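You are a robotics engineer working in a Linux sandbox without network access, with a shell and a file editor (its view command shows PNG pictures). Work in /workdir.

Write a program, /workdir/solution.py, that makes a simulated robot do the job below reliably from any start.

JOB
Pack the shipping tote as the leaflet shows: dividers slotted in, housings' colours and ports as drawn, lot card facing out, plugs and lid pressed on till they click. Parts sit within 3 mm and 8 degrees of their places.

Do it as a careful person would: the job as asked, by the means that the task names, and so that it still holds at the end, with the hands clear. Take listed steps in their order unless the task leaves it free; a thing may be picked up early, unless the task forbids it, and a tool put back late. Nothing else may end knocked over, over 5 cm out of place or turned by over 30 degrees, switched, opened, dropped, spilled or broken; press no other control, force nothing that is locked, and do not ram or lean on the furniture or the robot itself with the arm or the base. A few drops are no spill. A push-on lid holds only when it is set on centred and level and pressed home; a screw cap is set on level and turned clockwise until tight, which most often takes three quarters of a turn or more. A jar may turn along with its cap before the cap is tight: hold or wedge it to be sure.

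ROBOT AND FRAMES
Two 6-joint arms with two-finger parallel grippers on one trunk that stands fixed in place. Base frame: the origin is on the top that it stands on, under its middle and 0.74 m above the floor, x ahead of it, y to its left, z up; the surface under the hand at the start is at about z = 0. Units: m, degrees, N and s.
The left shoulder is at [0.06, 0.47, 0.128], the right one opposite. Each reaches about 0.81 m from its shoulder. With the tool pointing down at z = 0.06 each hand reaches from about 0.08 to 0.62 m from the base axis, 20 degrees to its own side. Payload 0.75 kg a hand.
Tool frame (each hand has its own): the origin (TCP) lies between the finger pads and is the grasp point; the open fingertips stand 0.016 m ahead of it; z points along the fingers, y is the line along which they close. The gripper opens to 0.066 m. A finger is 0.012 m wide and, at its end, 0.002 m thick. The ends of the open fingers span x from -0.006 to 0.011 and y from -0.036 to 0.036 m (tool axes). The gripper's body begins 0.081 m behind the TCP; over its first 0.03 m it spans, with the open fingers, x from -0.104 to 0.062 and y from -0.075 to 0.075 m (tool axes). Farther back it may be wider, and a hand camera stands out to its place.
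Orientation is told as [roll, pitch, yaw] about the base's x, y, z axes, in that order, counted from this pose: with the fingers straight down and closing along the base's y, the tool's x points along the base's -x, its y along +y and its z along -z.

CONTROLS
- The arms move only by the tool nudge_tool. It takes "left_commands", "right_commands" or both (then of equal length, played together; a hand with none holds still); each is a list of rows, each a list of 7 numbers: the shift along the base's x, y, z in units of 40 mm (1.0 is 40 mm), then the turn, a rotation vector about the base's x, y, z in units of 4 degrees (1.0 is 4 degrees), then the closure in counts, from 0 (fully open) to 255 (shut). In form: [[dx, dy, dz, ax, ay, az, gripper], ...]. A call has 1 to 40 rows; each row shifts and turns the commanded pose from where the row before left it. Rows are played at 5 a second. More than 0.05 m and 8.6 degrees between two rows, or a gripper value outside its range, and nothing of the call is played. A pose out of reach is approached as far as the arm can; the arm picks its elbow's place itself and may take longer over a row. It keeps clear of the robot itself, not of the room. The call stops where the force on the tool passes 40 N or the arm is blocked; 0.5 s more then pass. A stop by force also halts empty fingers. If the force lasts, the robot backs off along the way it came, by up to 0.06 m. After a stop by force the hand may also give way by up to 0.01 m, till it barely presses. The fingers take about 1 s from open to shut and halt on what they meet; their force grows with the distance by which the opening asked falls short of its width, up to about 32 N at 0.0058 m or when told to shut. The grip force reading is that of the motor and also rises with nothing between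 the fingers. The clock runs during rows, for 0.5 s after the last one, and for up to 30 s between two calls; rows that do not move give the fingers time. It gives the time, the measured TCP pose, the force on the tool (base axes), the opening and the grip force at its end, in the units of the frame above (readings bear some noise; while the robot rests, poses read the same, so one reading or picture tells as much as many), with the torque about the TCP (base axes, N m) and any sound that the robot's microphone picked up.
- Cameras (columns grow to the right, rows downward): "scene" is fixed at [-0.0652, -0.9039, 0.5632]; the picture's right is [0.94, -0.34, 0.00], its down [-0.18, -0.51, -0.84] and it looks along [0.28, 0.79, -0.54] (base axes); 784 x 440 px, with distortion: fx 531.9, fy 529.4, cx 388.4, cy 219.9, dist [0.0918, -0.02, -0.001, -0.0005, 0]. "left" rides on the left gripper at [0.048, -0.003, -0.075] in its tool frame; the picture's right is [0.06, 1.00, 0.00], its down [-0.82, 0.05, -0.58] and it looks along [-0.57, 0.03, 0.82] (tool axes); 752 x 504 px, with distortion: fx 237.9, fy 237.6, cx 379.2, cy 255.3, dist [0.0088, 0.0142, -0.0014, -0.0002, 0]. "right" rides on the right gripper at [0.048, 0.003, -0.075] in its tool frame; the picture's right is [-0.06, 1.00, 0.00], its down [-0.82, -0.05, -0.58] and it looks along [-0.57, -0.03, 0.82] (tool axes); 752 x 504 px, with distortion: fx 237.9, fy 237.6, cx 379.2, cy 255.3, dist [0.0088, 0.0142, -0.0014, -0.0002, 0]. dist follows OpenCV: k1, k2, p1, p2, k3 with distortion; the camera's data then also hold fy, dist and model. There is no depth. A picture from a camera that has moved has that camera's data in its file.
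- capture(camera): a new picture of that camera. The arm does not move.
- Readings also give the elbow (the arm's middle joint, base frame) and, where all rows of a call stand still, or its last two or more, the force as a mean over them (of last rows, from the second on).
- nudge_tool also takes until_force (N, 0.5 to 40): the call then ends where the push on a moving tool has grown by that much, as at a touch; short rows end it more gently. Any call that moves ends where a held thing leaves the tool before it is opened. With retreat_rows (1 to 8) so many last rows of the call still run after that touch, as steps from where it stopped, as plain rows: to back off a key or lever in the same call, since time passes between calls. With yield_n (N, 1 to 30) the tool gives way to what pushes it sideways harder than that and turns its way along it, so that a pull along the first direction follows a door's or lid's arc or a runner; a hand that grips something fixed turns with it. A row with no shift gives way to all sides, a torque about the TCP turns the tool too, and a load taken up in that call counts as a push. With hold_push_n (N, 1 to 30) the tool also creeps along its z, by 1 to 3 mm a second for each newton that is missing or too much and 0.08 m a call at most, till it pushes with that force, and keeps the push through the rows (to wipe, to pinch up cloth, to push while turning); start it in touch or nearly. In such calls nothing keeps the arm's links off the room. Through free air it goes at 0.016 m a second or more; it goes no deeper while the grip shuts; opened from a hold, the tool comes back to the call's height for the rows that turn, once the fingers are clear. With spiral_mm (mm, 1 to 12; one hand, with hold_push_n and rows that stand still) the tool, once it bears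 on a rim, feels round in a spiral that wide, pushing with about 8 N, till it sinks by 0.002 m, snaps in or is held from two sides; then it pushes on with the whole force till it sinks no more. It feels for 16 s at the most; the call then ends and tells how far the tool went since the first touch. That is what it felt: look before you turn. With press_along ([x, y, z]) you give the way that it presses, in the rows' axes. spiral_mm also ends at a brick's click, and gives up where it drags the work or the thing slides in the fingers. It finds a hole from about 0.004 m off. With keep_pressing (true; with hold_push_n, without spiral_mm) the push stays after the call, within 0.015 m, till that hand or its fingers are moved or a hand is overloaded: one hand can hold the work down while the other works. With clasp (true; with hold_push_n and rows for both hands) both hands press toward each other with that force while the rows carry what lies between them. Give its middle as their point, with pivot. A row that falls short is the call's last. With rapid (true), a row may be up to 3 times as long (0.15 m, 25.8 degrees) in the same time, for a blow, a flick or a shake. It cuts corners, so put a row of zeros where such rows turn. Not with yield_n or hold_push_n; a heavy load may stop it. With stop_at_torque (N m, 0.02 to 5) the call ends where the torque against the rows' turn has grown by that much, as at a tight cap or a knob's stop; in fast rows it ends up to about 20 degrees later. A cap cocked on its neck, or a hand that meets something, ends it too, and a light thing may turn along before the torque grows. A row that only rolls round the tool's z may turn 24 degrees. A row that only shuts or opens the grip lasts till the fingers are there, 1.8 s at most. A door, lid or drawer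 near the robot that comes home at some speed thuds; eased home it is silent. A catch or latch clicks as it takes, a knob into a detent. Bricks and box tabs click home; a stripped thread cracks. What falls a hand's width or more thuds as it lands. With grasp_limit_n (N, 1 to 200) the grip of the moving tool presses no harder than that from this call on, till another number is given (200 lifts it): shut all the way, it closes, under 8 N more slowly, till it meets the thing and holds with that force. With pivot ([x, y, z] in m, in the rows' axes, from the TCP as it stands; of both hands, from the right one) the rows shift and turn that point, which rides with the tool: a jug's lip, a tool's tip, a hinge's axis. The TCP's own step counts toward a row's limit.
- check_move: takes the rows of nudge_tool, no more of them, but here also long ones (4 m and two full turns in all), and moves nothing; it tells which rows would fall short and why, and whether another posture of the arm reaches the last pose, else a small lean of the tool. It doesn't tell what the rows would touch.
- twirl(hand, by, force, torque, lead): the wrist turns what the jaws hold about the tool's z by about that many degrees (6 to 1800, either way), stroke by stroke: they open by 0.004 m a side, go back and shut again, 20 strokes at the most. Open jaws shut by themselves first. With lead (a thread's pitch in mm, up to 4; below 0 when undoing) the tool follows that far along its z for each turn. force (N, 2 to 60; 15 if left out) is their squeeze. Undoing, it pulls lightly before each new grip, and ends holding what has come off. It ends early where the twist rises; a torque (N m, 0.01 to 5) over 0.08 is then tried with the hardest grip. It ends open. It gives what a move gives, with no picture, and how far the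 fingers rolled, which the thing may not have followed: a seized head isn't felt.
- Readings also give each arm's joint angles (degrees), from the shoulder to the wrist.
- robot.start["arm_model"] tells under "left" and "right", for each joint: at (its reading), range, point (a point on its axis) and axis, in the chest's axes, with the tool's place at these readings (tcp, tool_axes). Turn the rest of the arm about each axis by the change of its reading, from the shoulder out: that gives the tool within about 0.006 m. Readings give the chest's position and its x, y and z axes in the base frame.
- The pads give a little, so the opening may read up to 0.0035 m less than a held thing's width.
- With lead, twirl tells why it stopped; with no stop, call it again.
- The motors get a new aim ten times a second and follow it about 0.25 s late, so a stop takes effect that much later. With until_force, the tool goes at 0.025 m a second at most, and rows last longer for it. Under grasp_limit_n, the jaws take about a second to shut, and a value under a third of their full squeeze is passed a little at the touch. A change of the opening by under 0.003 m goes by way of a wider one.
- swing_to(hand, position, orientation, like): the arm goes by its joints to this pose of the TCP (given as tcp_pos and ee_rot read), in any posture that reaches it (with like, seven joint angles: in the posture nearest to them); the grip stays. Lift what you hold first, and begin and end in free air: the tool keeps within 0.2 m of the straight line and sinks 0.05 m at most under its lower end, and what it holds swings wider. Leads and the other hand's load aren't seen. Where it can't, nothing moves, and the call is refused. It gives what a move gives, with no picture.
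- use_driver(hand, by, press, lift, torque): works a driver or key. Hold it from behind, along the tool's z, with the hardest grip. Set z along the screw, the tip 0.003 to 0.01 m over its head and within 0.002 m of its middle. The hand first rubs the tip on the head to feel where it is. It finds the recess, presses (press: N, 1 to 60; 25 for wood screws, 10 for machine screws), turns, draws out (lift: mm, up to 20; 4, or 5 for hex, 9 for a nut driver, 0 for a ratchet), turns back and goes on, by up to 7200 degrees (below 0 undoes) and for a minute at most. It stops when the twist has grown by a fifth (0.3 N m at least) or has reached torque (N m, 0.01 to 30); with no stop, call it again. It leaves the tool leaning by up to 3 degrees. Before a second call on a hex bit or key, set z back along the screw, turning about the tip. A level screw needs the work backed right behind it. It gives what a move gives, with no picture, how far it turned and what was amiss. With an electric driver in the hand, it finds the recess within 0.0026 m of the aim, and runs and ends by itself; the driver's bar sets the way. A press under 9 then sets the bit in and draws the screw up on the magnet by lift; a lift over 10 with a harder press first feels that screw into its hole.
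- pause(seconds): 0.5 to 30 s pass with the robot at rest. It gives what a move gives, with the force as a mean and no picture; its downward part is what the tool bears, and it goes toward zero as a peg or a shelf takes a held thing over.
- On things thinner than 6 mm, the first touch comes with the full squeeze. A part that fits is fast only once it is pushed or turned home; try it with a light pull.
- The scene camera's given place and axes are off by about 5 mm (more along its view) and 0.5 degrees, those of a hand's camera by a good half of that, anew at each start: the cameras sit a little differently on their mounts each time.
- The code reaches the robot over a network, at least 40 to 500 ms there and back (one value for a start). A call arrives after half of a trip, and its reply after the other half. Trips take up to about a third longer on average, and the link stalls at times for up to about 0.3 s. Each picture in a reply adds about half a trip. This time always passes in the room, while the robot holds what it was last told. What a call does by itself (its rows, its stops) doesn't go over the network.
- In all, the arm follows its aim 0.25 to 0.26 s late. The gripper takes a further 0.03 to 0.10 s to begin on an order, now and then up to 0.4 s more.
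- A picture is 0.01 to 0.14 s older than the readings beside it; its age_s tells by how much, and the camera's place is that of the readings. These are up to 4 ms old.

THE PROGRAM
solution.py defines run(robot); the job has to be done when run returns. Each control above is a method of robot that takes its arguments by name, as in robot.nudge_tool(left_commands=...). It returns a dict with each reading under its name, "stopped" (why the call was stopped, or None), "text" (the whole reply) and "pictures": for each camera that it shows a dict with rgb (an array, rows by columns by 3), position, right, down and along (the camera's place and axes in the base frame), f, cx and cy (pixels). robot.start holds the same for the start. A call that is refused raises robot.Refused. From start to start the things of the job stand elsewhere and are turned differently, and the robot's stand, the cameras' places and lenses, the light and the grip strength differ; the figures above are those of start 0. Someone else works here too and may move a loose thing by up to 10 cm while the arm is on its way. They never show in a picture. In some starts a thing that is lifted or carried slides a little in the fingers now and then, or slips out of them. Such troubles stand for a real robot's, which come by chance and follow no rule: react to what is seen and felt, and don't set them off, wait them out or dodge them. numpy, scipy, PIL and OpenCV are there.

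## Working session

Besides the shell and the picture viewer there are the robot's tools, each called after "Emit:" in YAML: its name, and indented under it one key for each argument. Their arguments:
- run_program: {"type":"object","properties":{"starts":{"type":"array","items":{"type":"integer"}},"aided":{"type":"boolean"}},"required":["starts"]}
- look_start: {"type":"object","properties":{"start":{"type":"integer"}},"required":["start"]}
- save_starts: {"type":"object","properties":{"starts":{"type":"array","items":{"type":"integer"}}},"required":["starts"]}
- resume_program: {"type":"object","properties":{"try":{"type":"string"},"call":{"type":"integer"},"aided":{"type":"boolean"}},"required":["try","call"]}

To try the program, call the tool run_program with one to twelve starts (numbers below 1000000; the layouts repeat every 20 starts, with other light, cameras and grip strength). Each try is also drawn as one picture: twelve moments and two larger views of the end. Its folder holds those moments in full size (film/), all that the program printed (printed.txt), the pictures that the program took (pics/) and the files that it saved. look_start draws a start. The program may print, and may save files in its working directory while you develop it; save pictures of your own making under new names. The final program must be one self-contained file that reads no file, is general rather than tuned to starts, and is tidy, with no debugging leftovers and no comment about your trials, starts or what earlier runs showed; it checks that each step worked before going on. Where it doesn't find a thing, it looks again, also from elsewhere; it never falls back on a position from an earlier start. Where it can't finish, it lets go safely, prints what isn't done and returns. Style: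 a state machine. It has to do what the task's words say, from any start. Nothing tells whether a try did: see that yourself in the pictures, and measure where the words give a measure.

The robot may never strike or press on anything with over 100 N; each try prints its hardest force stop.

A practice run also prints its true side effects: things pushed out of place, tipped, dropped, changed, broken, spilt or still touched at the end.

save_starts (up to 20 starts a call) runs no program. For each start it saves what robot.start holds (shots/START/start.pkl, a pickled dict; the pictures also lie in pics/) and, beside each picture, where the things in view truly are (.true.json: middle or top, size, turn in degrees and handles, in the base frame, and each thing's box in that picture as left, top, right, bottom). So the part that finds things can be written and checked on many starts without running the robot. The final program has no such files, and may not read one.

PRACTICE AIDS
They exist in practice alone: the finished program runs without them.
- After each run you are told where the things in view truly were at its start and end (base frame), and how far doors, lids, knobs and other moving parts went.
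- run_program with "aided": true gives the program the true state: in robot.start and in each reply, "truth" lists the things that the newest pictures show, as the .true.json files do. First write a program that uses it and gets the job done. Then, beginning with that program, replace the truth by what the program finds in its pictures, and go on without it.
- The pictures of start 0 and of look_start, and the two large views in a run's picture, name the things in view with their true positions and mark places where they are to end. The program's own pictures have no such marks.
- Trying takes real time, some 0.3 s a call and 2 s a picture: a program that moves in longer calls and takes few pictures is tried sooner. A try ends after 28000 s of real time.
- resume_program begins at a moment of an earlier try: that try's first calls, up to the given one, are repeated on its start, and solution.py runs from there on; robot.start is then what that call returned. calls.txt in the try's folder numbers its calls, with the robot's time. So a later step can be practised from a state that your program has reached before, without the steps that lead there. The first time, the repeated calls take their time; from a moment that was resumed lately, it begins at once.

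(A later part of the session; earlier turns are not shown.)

```bash
cd /workdir && cat src/30_vision.py src/70_scene.py
```

```text
# -------------------------------------------------------------------- vision

OPPONENT = np.float32([[0.3, 0.59, 0.11], [0.7, -0.7, 0], [0.35, 0.35, -0.7]]).T


@dataclass
class Fit:
    """A shape found in a picture, with the share and number of edge points that agree.

    Weakest is that share among the points that place it along its worst axis.
    """
    pose: np.ndarray
    covariance: np.ndarray
    share: float = 0.0
    count: int = 0
    weakest: float = 0.0

    def good(self, share=0.55, count=12):
        return self.share >= share and self.count >= count and self.weakest >= 0.7 * share


def rectangle(points):
    """The pose, length and width of the smallest rectangle on the table under points."""
    (x, y), sides, angle = cv2.minAreaRect(np.float32(points[:, :2] / MM))
    yaw = (angle + 90 * (sides[1] > sides[0])) * DEG
    return standing(x * MM, y * MM, yaw), max(sides) * MM, min(sides) * MM


class View:
    """A picture of a hand camera, with its colours classed and the camera's pose."""

    def __init__(self, picture, pose, table_colour=None):
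        self.focal = np.array([picture["f"], picture.get("fy", picture["f"])])
        self.centre = np.array([picture["cx"], picture["cy"]])
        self.distortion = np.array(picture.get("dist", np.zeros(5)), float)
        self.pose = pose
        rgb = np.asarray(picture["rgb"], np.float32)
        self.size = np.array(rgb.shape[1::-1])
        self.free = np.ones(rgb.shape[:2], np.uint8)
        self.blue = rgb[..., 2]
        self.image = cv2.GaussianBlur(rgb, (0, 0), 0.6) @ OPPONENT
        self.table_colour = (125, 143, 117) if table_colour is None else table_colour
        self.classes = self._classify(cv2.GaussianBlur(rgb, (0, 0), 0.9) + 4)

    def _classify(self, rgb):
        """Colour classes as bits, with the table's green as the white balance."""
        red, blue = np.log(rgb[..., 0] / rgb[..., 1]), np.log(rgb[..., 2] / rgb[..., 1])
        table = (abs(red + 0.15) < 0.1) & (abs(blue + 0.22) < 0.11) & (rgb[..., 1] > 70)
        if table.mean() > 0.03:
            self.table_colour = np.median(rgb[table][::7], axis=0)
        red -= np.log(self.table_colour[0] / self.table_colour[1]) + 0.15
        blue -= np.log(self.table_colour[2] / self.table_colour[1]) + 0.22
        light = rgb.max(axis=2) / self.table_colour[1]
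        lit = light > 0.22
        table = (red + blue < -0.24) & (abs(red + 0.15) < 0.15) & (blue < -0.1) & lit
        neutral = ((abs(red) < 0.19) & (abs(blue + 0.04) < 0.21) | ~lit) & ~table
        tests = {
            TABLE: table,
            NEUTRAL: neutral,
            WHITE: neutral & (red - blue > 0.06) & (light > 0.5),
            RED: (red > 0.4) & (blue < 0.02) & (blue > -0.2 - 0.3 * red) & lit,
            ORANGE: (red > 0.41) & (blue < -0.6) & (blue < -0.2 - 0.5 * red) & lit,
            PURPLE: (red > 0.0) & (blue > 0.2) & lit,
            YELLOW: (abs(red - 0.25) < 0.16) & (blue < -0.62) & lit,
            BLUE: (red < -0.17) & (blue > 0.2) & lit,
            WOOD: (abs(red - 0.25) < 0.2) & (abs(blue + 0.4) < 0.22) & lit,
            DARK: light < 0.55,
            GREEN: (red < -0.35) & (blue < 0) & lit,
        }
        classes = np.full(light.shape, ANY, np.uint16)
        for bit, test in tests.items():
            classes[test] |= bit
        return classes

    @property
    def eye(self):
        return self.pose[:3, 3]

    def project(self, points):
        """Pixels of points in the base frame; far outside if they are out of sight."""
        seen = (points - self.eye) @ self.pose[:3, :3]
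        flat = seen[..., :2] / np.maximum(seen[..., 2:], 0.002)
        x, y = np.clip(flat[..., 0], -2, 2), np.clip(flat[..., 1], -2, 2)
        k1, k2, p1, p2, k3 = self.distortion
        r = np.minimum(x * x + y * y, 4)
        skew = np.stack([2 * p1 * x * y + p2 * (r + 2 * x * x),
                         p1 * (r + 2 * y * y) + 2 * p2 * x * y], axis=-1)
        radial = 1 + r * (k1 + r * (k2 + r * k3))
        return (flat * radial[..., None] + skew) * self.focal + self.centre

    def rays(self, pixels):
        flat = (np.array(pixels, float).reshape(-1, 1, 2) - self.centre) / self.focal
        flat = cv2.undistortPoints(flat, np.eye(3), self.distortion).reshape(-1, 2)
        return unit(np.c_[flat, np.ones(len(flat))]) @ self.pose[:3, :3].T

    def locate(self, pixels, height):
        """Where the rays through pixels come down to a height."""
        rays = self.rays(pixels)
        return self.eye + rays * ((height - self.eye[2]) / np.minimum(rays[:, 2], -1e-3))[:, None]

    def cover(self, points, margin=4):
        """Marks the convex hull of points in the base frame as hidden."""
        ahead = (points - self.eye) @ self.pose[:3, 2] - 0.02
        if ahead.max() > 0:
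            cuts = [a + (b - a) * front / (front - back) for (a, front), (b, back)
                    in product(zip(points, ahead), repeat=2) if front > 0 >= back]
            points = np.vstack([points[ahead > 0], *cuts])
            hull = cv2.convexHull(np.clip(self.project(points), -9000, 9000).astype(np.int32))
            cv2.fillConvexPoly(self.free, hull, 0)
            cv2.polylines(self.free, [hull], True, 0, 2 * margin)

    def _at(self, image, pixels):
        index = np.clip(np.rint(pixels), 0, self.size - 1).astype(int)
        return image[index[..., 1], index[..., 0]]

    def shows(self, pixels, border=4):
        inside = ((pixels > border) & (pixels < self.size - 1 - border)).all(-1)
        return inside & (self._at(self.free, pixels) > 0)

    def share(self, points, colour):
        """The share of the points in sight that have a colour; 0 if few are in sight."""
        pixels = self.project(points)
        shown = self.shows(pixels)
        if shown.mean() < 0.25:
            return 0.0
        return float((self._at(self.classes, pixels[shown]) & colour > 0).mean())

    def contrast(self, mark, pose):
        """How plainly a mark shows, from -1 to 1; None if it would not be in sight."""
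        pixels = self.project(apply(pose, np.stack([mark.dark, mark.light])))
        shown = self.shows(pixels)
        if (unit(apply(inverse(pose), self.eye) - mark.dark[0]) @ mark.normal < 0.25
                or shown.mean(1).min() < 0.5):
            return None
        if mark.colour:
            return np.subtract(*(self._at(self.classes, pixels) & mark.colour > 0).mean(1))
        dark, light = (self._at(self.blue, pixels) * shown).sum(1) / shown.sum(1)
        return (light - dark) / (light + dark + 10)

    def blobs(self, colour, least, opened=1, closed=1):
        """The pixels of each patch of a colour, with threads and gaps of so many pixels gone."""
        mask = (self.classes & colour > 0).astype(np.uint8) & self.free
        for kind, size in ((cv2.MORPH_CLOSE, closed), (cv2.MORPH_OPEN, opened)):
            mask = cv2.morphologyEx(mask, kind, np.ones((size, size), np.uint8))
        count, labels, stats, _ = cv2.connectedComponentsWithStats(mask)
        for label in range(1, count):
            left, top, width, height, area = stats[label]
            if area >= least:
                inside = labels[top:top + height, left:left + width] == label
                yield np.argwhere(inside)[:, ::-1] + (left, top)

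    def footprint(self, pixels, height):
        """The pose, length and width of the rectangle round a patch that lies at a height."""
        outline = cv2.convexHull(pixels.astype(np.int32))[:, 0]
        return rectangle(self.locate(outline, height))

    def overlap(self, pixels, points):
        """How well, from 0 to 1, the hull of a patch and that of points cover each other."""
        square = np.array(list(product((-2, 2), repeat=2)))
        a, b = (cv2.convexHull((p[:, None] + square).reshape(-1, 2).astype(np.float32))
                for p in (pixels, np.clip(self.project(points), -9000, 9000)))
        both = max(cv2.intersectConvexConvex(a, b)[0], 0)
        return both / (cv2.contourArea(a) + cv2.contourArea(b) - both)

    def search(self, block, colour, pose, covariance, rim=0.006, rounds=7):
        """The pose near a guess at which a block's outline best encloses a colour."""
        votes = np.where(self.classes & colour > 0, 1.0, -1.0) * self.free
        sums = np.pad(np.cumsum(votes, axis=1), ((1, 1), (1, 0)))
        random = np.random.default_rng(0)
        root = np.linalg.cholesky(covariance + 1e-12 * np.eye(6))
        draws = random.normal(size=(500, 6))
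        for _ in range(rounds):
            poses = pose @ motion(draws @ root.T)
            inside = self._enclosed(sums, block, 0, poses)
            score = 1.7 * inside - 0.7 * self._enclosed(sums, block, rim, poses)
            score -= 0.002 * abs(score).max() * (draws ** 2).sum(1)
            best = draws[np.argsort(-score)[:20]]
            scatter = np.linalg.cholesky(np.cov(best.T) + 1e-5 * np.eye(6))
            parents = best[random.integers(8, size=150)]
            draws = np.vstack([best[:4], parents + random.normal(size=(150, 6)) @ scatter.T * 0.8])
        return pose @ motion(root @ best[0])

    def _enclosed(self, sums, block, grown, poses):
        """Sums the votes within a block's outline for many poses, along that outline."""
        start, end, face, side = (np.array(part) for part in zip(*block.borders()))
        start, end = (p + grown * np.sign(p - block.middle) * (1, 1, 0) for p in (start, end))
        rotations, origins = poses[:, :3, :3], poses[:, :3, 3]
        toward = np.einsum("kji,kj->ki", rotations, self.eye - origins)[:, None] - start
        sense = 1.0 * ((toward * side).sum(-1) > 0) - ((toward * face).sum(-1) > 0)
        which, border = np.nonzero(sense)
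        points = np.linspace(start, end, 13, axis=1)[border] @ rotations[which].transpose(0, 2, 1)
        pixels = self.project(points + origins[which, None])
        rows = np.clip(pixels[..., 1], 0, self.size[1] - 1)
        middle = (pixels[:, 1:] + pixels[:, :-1]) / 2 + (0.5, 1)
        index = np.rint(np.clip(middle, 0, self.size + (0, 1))).astype(int)
        parts = (sums[index[..., 1], index[..., 0]] * np.diff(rows)).sum(1)
        return np.bincount(which, parts * sense[which, border], len(poses))

    def _visible(self, edges, pose, screens):
        """The edge points in sight, about 5 pixels apart, and the way out at each."""
        toward = apply(inverse(pose), self.eye) - edges["at"]
        distance = length(toward)
        keep = np.arange(len(edges)) % np.clip(np.rint(distance / 0.05), 1, 4) == 0
        edges, toward, distance = edges[keep], toward[keep], distance[keep]
        facing = np.einsum("nfi,ni->nf", edges["face"], toward) / distance[:, None]
        breadth = facing * edges["depth"] * self.focal[0] / distance[:, None]
        plain, away = breadth > 1.8, (facing < 0) | (breadth < 0.3) & (edges["depth"] > 0)
        outline = plain.any(1) & away.any(1) & ~edges["painted"]
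        crease = plain.all(1) & (edges["lighter"] != 0) & ~edges["painted"]
        face, side = edges["face"][:, 0], edges["face"][:, 1]
        outward = side + face * (1.0 * outline - crease)[:, None]
        edges["not_outer"][crease] = 0
        edges["lighter"][outline & (edges["not_outer"] > 0)] = 0
        points = apply(pose, edges["at"])
        keep = outline | crease | edges["painted"] & (facing[:, 0] > 0.2)
        keep &= self.shows(self.project(points))
        for place, block in screens:
            into = inverse(pose if place is None else place)
            keep[keep] = ~block.hides(apply(into, points[keep]), apply(into, self.eye), 1.2 * MM)
        return edges[keep], outward[keep]

    def _match(self, edges, pixels, normals, reach):
        """How far along its normal each edge point is seen, and whether it is seen."""
        pace = 0.5 if reach.max() < 8 else 1.0
        steps = np.arange(-np.ceil(reach.max()) - 3, np.ceil(reach.max()) + 3.1, pace)
        grid = pixels[:, None] + steps[:, None] * normals[:, None]
        along = normals[:, None, ::-1] * (1.3, -1.3)
        colours = sum(cv2.remap(self.image, (grid + k * along).astype(np.float32), None,
                                cv2.INTER_CUBIC, borderMode=cv2.BORDER_REPLICATE)
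                      for k in (-1, 0, 1)) / 3
        slope = np.gradient(colours, pace, axis=1)
        lighter = edges["lighter"][:, None]
        strength = np.where(lighter == 0, length(slope), -lighter * slope[..., 0])
        classes, gap = self._at(self.classes, grid), int(2 / pace)
        inner = np.roll(classes & edges["inner"][:, None] > 0, gap // 2, axis=1)
        inner |= np.roll(inner, gap // 2, axis=1) | np.roll(inner, gap, axis=1)
        outer = np.roll(classes & edges["not_outer"][:, None] == 0, -gap, axis=1)
        before, after = np.roll(strength, 1, axis=1), np.roll(strength, -1, axis=1)
        peaks = (strength >= before) & (strength > after) & (strength > 2.2) & inner
        peaks &= (abs(steps) <= reach[:, None]) & self.shows(grid, 2)
        score = (peaks * strength / (abs(strength) + 8) * (0.3 + outer)
                 * np.exp(-(steps / reach[:, None]) ** 2))
        at = np.arange(len(edges)), score.argmax(1)
        bulge = np.minimum(before[at] - 2 * strength[at] + after[at], -1e-6)
        between = np.clip(0.5 * (before[at] - after[at]) / bulge, -1, 1)
        return steps[at[1]] + pace * between, score[at] > 0

    def fit(self, edges, guess, covariance, screens=(), start=None, reach=12.0):
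        """The pose at which edges lie on those of the picture, given a guess's covariance.

        Screens are (pose, block) pairs that may hide edges; those with no pose
        belong to the thing itself. Reach is how far to seek, in pixels.
        """
        pose = guess if start is None else start
        prior = np.linalg.inv(covariance)
        for limit in [r for r in (reach, reach * 0.7, reach * 0.45, reach * 0.3) if r > 3] + [3, 2.2]:
            seen, outward = self._visible(edges, pose, screens)
            if len(seen) < 5:
                return Fit(pose, covariance)
            at = seen["at"]
            pixels = self.project(apply(pose, at))
            rates = np.stack([self.project(apply(pose, at + 1e-5 * axis)) - pixels
                              for axis in np.eye(3)], axis=-1) / 1e-5
            normals = unit(np.einsum("nij,nj->ni", rates, seen["run"]))[:, ::-1] * (1, -1)
            normals *= np.sign(np.einsum("ni,nij,nj->n", normals, rates, outward))[:, None]
            pull = np.einsum("ni,nij->nj", normals, rates)
            slopes = np.c_[pull, np.cross(at, pull)]
            doubt = np.sqrt(((slopes @ covariance) * slopes).sum(1))
            gaps, found = self._match(seen, pixels, normals, np.minimum(2.2 + 3 * doubt, limit))
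            drawn, step = as_step(inverse(guess) @ pose), np.zeros(6)
            trust = 1 / (0.3 ** 2 * (1.5 + found.sum() / 40))
            for scale in np.linspace(limit / 2, limit / 4.5, 6):
                weights = trust * found / (1 + ((gaps - slopes @ step) / scale) ** 2) ** 2
                information = prior + slopes.T @ (weights[:, None] * slopes)
                step = np.linalg.solve(information, slopes.T @ (weights * gaps) - prior @ drawn)
            pose = pose @ motion(step)
        agree = found & (abs(gaps - slopes @ step) < 1.1)
        says = unit(pull) ** 2
        weakest = ((agree @ says + 5) / (says.sum(0) + 5)).min()
        return Fit(pose, np.linalg.inv(information), agree.mean(), int(agree.sum()), weakest)



# --------------------------------------------------------------------- scene

def robot_solids():
    """The arms' feet and the camera pole between them."""
    solids = [(np.eye(4), Drum(52, (0, 100))), (np.eye(4), Block((-200, 15), (-25, 25), (0, 500)))]
    for x, y, _ in SHOULDERS.values():
        solids += [(shift(x, y), Drum(105, (0, 20))), (shift(x, y), Drum(72, (0, 165)))]
    return solids


def nearby(solids, point, radius):
    return [(inverse(pose), solid) for pose, solid in solids
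            if solid.distance(apply(inverse(pose), point)) < radius]


def clearance(points, near):
    return min((solid.distance(apply(into, points)).min() for into, solid in near), default=1.0)


class Scene:
    """What is known of the table: loose parts, fixtures, the tote and what is in it."""

    def __init__(self, robot):
        self.robot = robot
        self.calibration = Calibration(SHOULDERS)
        self.arms = [Arm(robot, name, self.calibration) for name in SHOULDERS]
        self.table_colours = {}
        self.loose, self.wood, self.packed = [], [], []
        self.leads = []
        self.leaflet = None

    @property
    def tote(self):
        return self.calibration.tote

    def other(self, arm):
        return self.arms[arm is self.arms[0]]

    def wood_solids(self):
        return [solid for thing in self.wood for solid in thing.solids]

    def tote_solids(self, but=None):
        if self.tote is None:
            return []
        things = [Thing(TOTE, np.eye(4))] + [thing for thing in self.packed if thing is not but]
        return [solid for thing in things for solid in thing.within(self.tote).solids]

    def obstacles(self, but=None):
        things = self.wood + self.loose
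        if self.leaflet:
            things += [self.leaflet, Thing(WALL, shift(self.leaflet.pose[0, 3]))]
        return ROBOT_SOLIDS + self.tote_solids(but) + [
            solid for thing in things if thing is not but for solid in thing.solids]

    def capture(self, arm):
        picture = self.robot.capture(camera=arm.name)["pictures"][arm.name]
        self.calibration.arm_moved(arm.name, arm.q)
        view = View(picture, arm.tool @ arm.mount, self.table_colours.get(arm.name))
        self.table_colours[arm.name] = view.table_colour
        return view

    def calibrate_camera(self, arm):
        """Finds where a camera sits on its hand from how the open fingers look."""
        view = self.capture(arm)
        view.pose = np.eye(4)
        into = adjoint(arm.given_mount)
        fit = view.fit(finger_edges(arm.opening), inverse(arm.given_mount),
                       into @ spread(2.5, 0.2) @ into.T, reach=25)
        if fit.good(0.8):
            arm.mount = inverse(fit.pose)
        return fit.good(0.8)

    def look(self, arm):
        view = self.capture(arm)
        for hull in finger_hulls(arm.opening + 4 * MM * bool(arm.held)):
            view.cover(apply(arm.tool, hull))
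        return view

    def screens(self, arm, loads=True):
        """What the hands put between an arm's camera and the table."""
        held = [hand.held.within(hand.tool) for hand in self.arms if hand.held and loads]
        return self.other(arm).solids + [solid for thing in held for solid in thing.solids]

    def track_tote(self, arm, view, mm=0.1, degrees=0.05, least=0.7):
        """Fits the tote, which may have moved so much, and learns from it if it fits."""
        slopes, doubt = self.calibration.tote_doubt(arm.name, arm.q)
        moved = spread((mm, mm, 0), (0, 0, degrees))
        doubt = doubt + moved
        screens = [(None, solid) for solid in TOTE.solids] + self.screens(arm)
        screens += [solid for thing in self.packed if thing.shape in (CARD, LID)
                    for solid in thing.within(self.tote).solids]
        starts = [None]
        if np.trace(doubt[:3, :3]) > (6 * MM) ** 2:
            filled = NEUTRAL | (PURPLE | ORANGE | RED | WOOD) * bool(self.packed)
            starts = [view.search(TOTE.body, filled, self.tote, doubt, rim)
                      for rim in (0.008, 0.02)] + starts
        fit = max((view.fit(TOTE.edges, self.tote, doubt, screens, start) for start in starts),
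                  key=lambda fit: fit.share * min(fit.count, 100))
        if not fit.good(least, 40):
            return False
        self.calibration.learn(slopes, moved, doubt, fit)
        view.pose = arm.tool @ arm.mount
        return True

    def follow_tote(self, arm, view):
        """Tracks the tote, allowing for ever larger moves; tells if it was found."""
        return any(self.track_tote(arm, view, *allowance)
                   for allowance in ((0.1, 0.05, 0.7), (6, 3, 0.75), (40, 12, 0.85)))

    def find_tote(self, arm, view):
        """Seeks the tote anywhere in a picture."""
        for guess in totes_in(view):
            doubt = self.calibration.doubt(arm.name, arm.q, guess) + on_table(guess, 20, 12, 0, 0)
            fit = match(view, Thing(TOTE, guess), doubt, self.screens(arm))
            pose = holder_side(view, fit.pose) if fit.good(0.5, 60) else None
            if pose is not None:
                self.calibration.tote = standing(*pose[:2, 3], heading(pose))
                if self.track_tote(arm, view, 15, 4, 0.8):
                    return True
        return False

    def cover_fixtures(self, view):
        for pose, solid in ROBOT_SOLIDS + self.leaflet.solids:
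            view.cover(apply(pose, solid.corners))

    def notice(self, view, shapes=PARTS):
        """Takes in the loose parts that a picture shows, and forgets those that are gone."""
        self.cover_fixtures(view)
        view.cover(apply(self.tote, TOTE.body.corners), 1)
        for thing in list(self.loose):
            inside = (thing.corners + thing.middle) / 2
            if (view.shows(view.project(thing.corners)).all()
                    and view.share(inside, thing.shape.colour) == 0):
                self.forget(thing)
            elif thing.unsure and thing.upright:
                self.remember(faced([view], thing))
        for group, middle, thing in parts_in(view, shapes, self.wood_solids()):
            if thing is None:
                self.leads.append((group, middle))
            else:
                self.remember(thing)

    def notice_wood(self, view):
        self.cover_fixtures(view)
        for wood in wood_in(view):
            same = [old for old in self.wood if length(old.middle - wood.middle) < 0.09]
            best = max(same + [wood], key=lambda thing: np.prod(thing.shape.body.half))
            self.wood = [old for old in self.wood if old not in same] + [best]

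    def stray_patch(self, view, shape, spot, radius):
        """The largest patch of a shape's colour near a spot that no known thing explains."""
        self.cover_fixtures(view)
        for thing in self.loose + [thing.within(self.tote) for thing in self.packed]:
            if thing.shape.colour & shape.colour:
                view.cover(thing.corners, 2)
        patches = [pixels for pixels in view.blobs(shape.colour, 40, opened=3, closed=3)
                   if length(view.locate(pixels.mean(0), 0.025)[0, :2] - spot[:2]) < radius]
        return max(patches, key=len, default=None)

    def remember(self, thing):
        same = [old for old in self.loose if length((old.middle - thing.middle)[:2]) < 0.012
                or old.shape is thing.shape and old.distance(thing.middle) < 5 * MM]
        if not (thing.unsure and any(old.shape is thing.shape for old in same)):
            self.loose = [old for old in self.loose if old not in same] + [thing]

    def forget(self, thing):
        self.loose = [old for old in self.loose if old is not thing]


ROBOT_SOLIDS = robot_solids()
```

```bash
cd /workdir && cat dev/rp.py dev/x4.py dev/wrap.py ed.py; cat ev st lg lt | head -120
```

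```text
"""Offline replay of a recorded run."""
import sys,pickle,glob,re,io,cv2,numpy as np
sys.path[:0]=['/workdir/dev','/workdir']
def recs(run):
    f=open(f'/workdir/runs/{run}/rec.pkl','rb');L=[]
    while True:
        try: L.append(pickle.load(f))
        except EOFError: return L
def picfiles(run):
    return sorted(glob.glob(f'/workdir/runs/{run}/pics/*.png'),key=lambda f:int(f.split('/')[-1].split('_')[0]))
class End(BaseException): pass
class Replay:
    class Refused(Exception): pass
    def __init__(s,run,out=None,until=10**9):
        s.L=recs(run);s.n=0;s.out=out or sys.stdout;s.until=until;s.t=0
        F=picfiles(run);s.F=[f for f in F if '/000_' not in f];s.k=0
        s.start=s.L[0][2]
        for c,p in s.start['pictures'].items(): p['rgb']=cv2.imread(f'/workdir/runs/{run}/pics/000_{c}.png')[:,:,::-1]
    def __getattr__(s,m):
        def f(**k):
            if s.n+1>=len(s.L) or s.n>=s.until: raise End()
            s.n+=1;mm,kk,r=s.L[s.n]
            if mm!=m or (m=='capture' and kk!=k): print('DIVERGED at',s.n,m,mm);raise End()
            r=dict(r);r['pictures']={c:dict(p) for c,p in r['pictures'].items()};s.t=r.get('time_s',s.t)
            if m=='capture':
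                for c,p in r['pictures'].items():
                    assert s.F[s.k].endswith(c+'.png'),(s.F[s.k],c);p['rgb']=cv2.imread(s.F[s.k])[:,:,::-1];s.k+=1
            return r
        return f
def load(path='/workdir/solution.py'):
    import types
    m=types.ModuleType('sol');sys.modules['sol']=m;exec(compile(open(path).read(),path,'exec'),m.__dict__)
    m.VIEWS={}
    i=m.View.__init__
    def init(s,p,*a,**k): i(s,p,*a,**k);s.rgb=p['rgb'];s.n=m.G['r'].n;m.VIEWS[s.n]=s if m.KEEP(s.n) else None
    m.View.__init__=init;m.KEEP=lambda n:True
    return m
def replay(m,run,until=10**9,out=None):
    m.VIEWS.clear();r=Replay(run,out or io.StringIO(),until)
    try: m.run(r)
    except End: pass
    return m.G.get('p')
def gam(a,g=0.7): return (255*(a/255.)**g).astype(np.uint8)
def show(m,v,things=(),s=1,g=.7,dim=True):
    im=gam(np.ascontiguousarray(v.rgb[:,:,::-1]),g)
    if dim: im[v.free==0]=im[v.free==0]//3*2
    im=cv2.resize(im,None,fx=s,fy=s,interpolation=cv2.INTER_CUBIC)
    for t in things:
        pose=t.pose;seen,outward=v._visible(t.shape.edges,pose,[(None,b) for b in t.shape.solids]+list(getattr(t,'screens',[])))
        if len(seen)<2: continue
        at=seen['at'];P=lambda x:v.project(m.apply(pose,x));px=P(at);n=m.unit(P(at+1e-5*seen['run'])-px)[:,::-1]*(1,-1)
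        n*=np.sign(((P(at+1e-5*outward)-px)*n).sum(1))[:,None]
        gaps,found=v._match(seen,px,n,np.full(len(px),2.5))
        for p,gp,f in zip(px,gaps,found):
            cv2.circle(im,tuple((((p+.5)*s-.5)*16).astype(int).tolist()),14 if s<2 else 24,(0,0,255) if not f else (0,255,0) if abs(gp)<1.1 else (0,255,255) if gp>0 else (255,128,0),-1,cv2.LINE_AA,4)
    return im
def zoom(m,v,things,out=420,margin=15,g=.7,on=None):
    px=np.clip(v.project(things[0].corners if on is None else on),0,v.size);c=(px.min(0)+px.max(0))/2;r=(px.max(0)-px.min(0)).max()/2+margin;s=min(out/(2*r),6)
    im=show(m,v,things,s,g);return cv2.getRectSubPix(im,(out,out),tuple(((c+.5)*s).tolist()))
from mont import mont
def fits(run,ns,out=330,path=None,m=None,tote=False,margin=15):
    "zoomed pictures of the part fits made at these calls"
    m=m or load(path or f'/workdir/runs/{run}/solution.py');m.KEEP=lambda n:False;ims=[];lab=[];f=m.View.fit
    def g(v,edges,guess,cov,screens=(),*a,**k):
        r=f(v,edges,guess,cov,screens,*a,**k)
        sh=[s for s in m.PARTS+((m.TOTE,) if tote else ()) if s.edges is edges]
        if v.n in ns and sh:
            t=m.Thing(sh[0],r.pose);t.screens=screens;ims.append(zoom(m,v,[t],out,margin));lab.append('%d %.2f'%(v.n,r.share))
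        return r
    m.View.fit=g
    try: replay(m,run,max(ns))
    except m.Trouble: pass
    m.View.fit=f
    return ims,lab
def pic(run,n):
    L=recs(run);F=[f for f in picfiles(run) if '/000_' not in f];assert L[n][0]=='capture'
    return gam(cv2.imread(F[sum(l[0]=='capture' for l in L[:n])]))
def truth(L,n,*names,ymax=0.2):
    return ' | '.join('%s %s y%d t%d z%s'%(t['name'].split()[0],np.rint(np.array(t['centre'])*1e3).astype(int),t['yaw'],t['tilt'],np.rint(np.array(t['foot_top_z'])*1e3).astype(int)) for t in L[n][2].get('truth',[]) if any(x in t["name"] for x in names) and t["centre"][1]<ymax)
def loadrun(run,new=False):
    "the run's own program, or the present source with the run's dev part"
    s=open(f'/workdir/runs/{run}/solution.py').read().replace("'unsure'*t.unsure","'unsure'*bool(t.unsure)")
    if new: s=open('/workdir/dev/core.py').read()+s[s.index('import pickle as _pk'):]
    open('/tmp/sol_%s.py'%run,'w').write(s);return load('/tmp/sol_%s.py'%run)
def state(run,n,new=False,keep=None):
    "replays up to call n and what the program then computes"
    m=loadrun(run,new);m.KEEP=lambda k:k in (keep or (n,));return m,replay(m,run,n)
def overlay(run,n,s=1):
    m,p=state(run,n);v=m.VIEWS[n];sc=p.scene
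    return show(m,v,[m.Thing(m.TOTE,sc.tote)]+[a.held.within(a.tool) for a in sc.arms if a.held],s)
def rel(s,arm):
    "held part relative to its place, tote axes"
    p=G['p']
    if not arm.held or not p.leg.final: return ''
    t=nearest_alike(p.place.shape,p.scene.tote@p.place.pose,p.leg.target);d=difference(arm.tool@arm.held.pose,t);R=p.scene.tote[:3,:3].T
    return np.r_[R@d[:3],R@d[3:]]*U
def _play(s,r,aims,**k):
    x=rel(None,s)
    if len(x) and length(x[:2])<15: log('    at',x,'F',s.force,'w%.1f'%(s.opening*1e3),k or '')
hook(Arm,'_play',_play)
def _fl(tag):
    def f(s,r,*a,**k):
        fit,g=G['fit'];log('  ',tag,*[x.name for x in a if isinstance(x,Arm)][-1:],'%.2f %d'%(fit.share,fit.count),as_step(inverse(g)@fit.pose)*U,'' if r else 'FAIL')
    return f
hook(Handler,'measure',_fl('measure'));hook(Handler,'measure_held',_fl('held'));hook(Handler,'measure_packed',_fl('packed'));hook(Packer,'sits',lambda s,r,pl,t:log('CHECK',r,difference(t.pose,pl.pose)*U));hook(Handler,'seat',lambda s,r,*a,**k:log('  SEAT',r,k))
hook(Surveyor,'examine',lambda s,r,sh,spot,*a:log('EXAMINE',spot*1e3,r and desc(s.scene.loose[-1])))
hook(Scene,'remember',lambda s,r,t:G['p'].prepared and log('   remember',desc(t),'unsure'*bool(t.unsure)))
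hook(Arm,'grip',lambda s,r,o:o==0 and log('   grip %.1f'%(s.opening*1e3)))
def _ch(p,r):
    l=p.leg
    if r is State.DRAG: log('NOTE drag',(l.target-l.source)[:2,3]*1e3)
    if r is State.CHOOSE: log('NOTE noplan')
    if r is State.PICK: log('CHOOSE t=%d'%G['r'].t,desc(p.part),p.place.pose[:2,3]*1e3,l.arm.name,'cost %.1f'%l.cost,'lean %d'%(np.arccos(-(l.target@l.grasp)[2,2]*.999999)/DEG+.5),'' if l.final else 'RELAY','PASS' if l.taker else '')
hook(Packer,'carry',lambda p,r:log('NOTE carry',r.name,p.leg.arm.name[0],'%.1f'%p.leg.cost))
hook(Packer,'choose',_ch)
hook(Packer,'prepare',lambda p,r:log(*map(desc,p.scene.loose+p.scene.wood+[p.scene.leaflet])))
_bm=best_match
def best_match(v,t,*a):
    r=_bm(v,t,*a);G['fit']=(r,t.pose);return r
import builtins as _b
def print(*a,**k):
    if k: _b.print(*a,**k)
    else:
        log('PRINT',*a)
        if not a[0].split()[0].endswith(':') and type(G['r']).__name__!='Replay': _b.print(a[0][:70])
def main(robot):
    p=G['p']=Packer(robot);p.run()
import pickle as _pk,time as _tm,sys as _sy,traceback as _tb,os as _os
np.set_printoptions(precision=1,suppress=True,linewidth=200)
U=np.array([1e3,1e3,1e3,57.3,57.3,57.3])
class Rec:
    def __init__(s,r):
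        s.r=r;s.start=r.start;s.Refused=r.Refused;s.n=0;s.t=0;s.f=open('rec.pkl','wb');s.dump('start',{},r.start)
    def dump(s,m,k,r):
        r=dict(r);r['pictures']={c:{a:b for a,b in p.items() if a!='rgb'} for c,p in r.get('pictures',{}).items()};_pk.dump((m,k,r),s.f);s.f.flush()
    def __getattr__(s,m):
        def f(**k):
            r=getattr(s.r,m)(**k);s.n+=1;s.t=r.get('time_s',s.t);s.dump(m,k,r)
            x=[l for l in r['text'].split('\n') if not l.startswith(('left_','right_','time_s','chest','left joints','right joints','stops so far'))]
            if x and m!='capture': log('   TEXT',x)
            return r
        return f
G={}
def log(*a): print('%3d'%G['r'].n,*a,file=G['f'],flush=True)
def hook(cls,name,after=None,before=None):
    f=getattr(cls,name)
    def g(s,*a,**k):
        if before: before(s,*a,**k)
        r=f(s,*a,**k)
        if after: after(s,r,*a,**k)
        return r
    setattr(cls,name,g)
def _fit(s,r,e,g,*a,**k): G['fit']=(r,g);G['view']=s
hook(View,'fit',_fit)
def _learn(s,sl,m,d,f): G['inn']=(f,as_step(inverse(s.tote)@f.pose)*U)
hook(Calibration,'learn',None,_learn)
hook(Scene,'track_tote',lambda s,r,arm,*a,**k:log('  tote',arm.name,*(('%.2f %d'%(G['inn'][0].share,G['inn'][0].count),G['inn'][1]) if r else ('FAIL %.2f %d'%(G['fit'][0].share,G['fit'][0].count),))))
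def desc(t): return '%s(%d,%d,%d y%d%s)'%(t.shape.name[:4],*(t.middle*1e3),heading(t.pose)/DEG,'' if t.upright else ' FALLEN')
def run(robot):
    rp=type(robot).__name__=='Replay';G['r']=robot if rp else Rec(robot);G['f']=robot.out if rp else open('log.txt','w');t=_tm.process_time()
    try: main(G['r'])
    except Exception as e:
        if rp: raise
        log(_tb.format_exc(limit=-3));print('CRASH',repr(e))
    log('cpu %.0f'%(_tm.process_time()-t))
import glob
def path(p): return glob.glob('/workdir/src/'+p+'*')[0] if not p.startswith('/') else p
def sub(p,*prs):
    p=path(p);s=open(p).read()
    for a,b in zip(prs[::2],prs[1::2]):
        assert s.count(a)==1,(p,a,s.count(a));s=s.replace(a,b)
    open(p,'w').write(s)
def cut(p,a,b,new):
    "replace from a up to (not including) b"
    p=path(p);s=open(p).read();assert s.count(a)==1,(a,s.count(a));i=s.index(a);j=s.index(b,i+len(a)) if b else len(s)
    open(p,'w').write(s[:i]+new+s[j:])
#!/bin/bash
# ev run... : compact story
for r in "$@"; do echo "== $r"; python3 - $r <<'P'
import sys,re
o=[]
for l in open('/workdir/runs/%s/log.txt'%sys.argv[1]):
    w=l.split()
    if 'CHOOSE' in l: o.append('\n%s %s %s%s c%s l%s%s%s:'%(w[0],w[2],w[3][:4],'L' if ' left ' in l else 'R',w[w.index('cost')+1],w[w.index('lean')+1],' PASS' if 'PASS' in l else ' RELAY'*('RELAY' in l),' FALLEN'*('FALLEN' in l)))
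    elif 'SEAT' in l: o.append('S' if 'SEAT True' in l else 's%s'%w[0])
    elif 'CHECK' in l: o.append('ok' if 'CHECK True' in l else 'BAD%s'%w[0])
    elif 'PRINT' in l: o.append('[%s %s]'%(w[0],' '.join(w[2:])[:48]))
    elif 'EXAMINE' in l: o.append('EX%s%s'%(w[0],'-' if 'False' in l else '+'))
    elif 'NOTE' in l: o.append('<%s>'%' '.join(w[:1]+w[2:]))
    elif 'FAIL' in l and w[1] in('held','measure','packed'): o.append(w[1][0]+'!'+w[0])
    elif 'Traceback' in l or 'Error' in l: o.append(l)
s=' '.join(o)
s=re.sub(r'\n(\d+) t=\d+ (....[LR]) c\S+ l\d+: S ok',r' \2',s)
s=re.sub(r' t=\d+','',s).replace(' slipped out of the fing',' SLIP').replace(' housing','').replace('\n','| ')
print(s.replace('  ',' '))
P
done
#!/usr/bin/env python3
# st kind run... : seat traces
import sys,re
for run in sys.argv[2:]:
    L=open(f'/workdir/runs/{run}/log.txt').read().split('\n');cur=[];name='';k=0
    for l in L:
        if 'CHOOSE' in l: name=l.split()[3][:4];k=0;lean=l.split('lean ')[1].split()[0]
        if ' held ' in l: cur=[]
        m=re.search(r'at \[(.*?)\] F \[(.*?)\](.*)',l)
        if m: a=[float(x) for x in m[1].split()];cur.append('%.1f,%.1f,%.1f/%.0f%s'%(*a[:3],float(m[2].split()[2]),'P'*('push' in m[3])))
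        if 'click' in l: cur.append('C')
        if 'SEAT' in l:
            k+=1
            if name in sys.argv[1] and k<4: print(run.split('t')[-1]+':'+l.split()[0],'l'+lean,l.split()[2][0],len(cur),' '.join(cur[-5:-1]))
#!/bin/bash
# lg run from to
awk -v a=$2 -v b=$3 '$1+0>=a && $1+0<=b' /workdir/runs/$1/log.txt | sed "s/'press_along': \[0, 0, -1\]//; s/  */ /g; s/hold_push_n/push/" | cut -c1-${4:-150}
#!/usr/bin/env python3
# lt run from to names... : log with truth
import sys,re;sys.path.insert(0,'/workdir/dev')
from rp import *
run,a,b=sys.argv[1],int(sys.argv[2]),int(sys.argv[3]);L=recs(run);last=''
for l in open(f'/workdir/runs/{run}/log.txt'):
    w=l.split()
    if w and w[0].isdigit() and a<=int(w[0])<=b and (w[1]!='tote' or 'FAIL' in l):
        t=truth(L,int(w[0]),*sys.argv[4:]).replace('shipping','T').replace(' t0 z[ 0 50]','')
        s=l.strip().replace("'press_along': [0, 0, -1]",'').replace('hold_push_n','push')+('  ## '+t if t!=last else '');last=t
        print(re.sub(r' +',' ',s).replace('[ ','[').replace(' ]',']')[:210])
```

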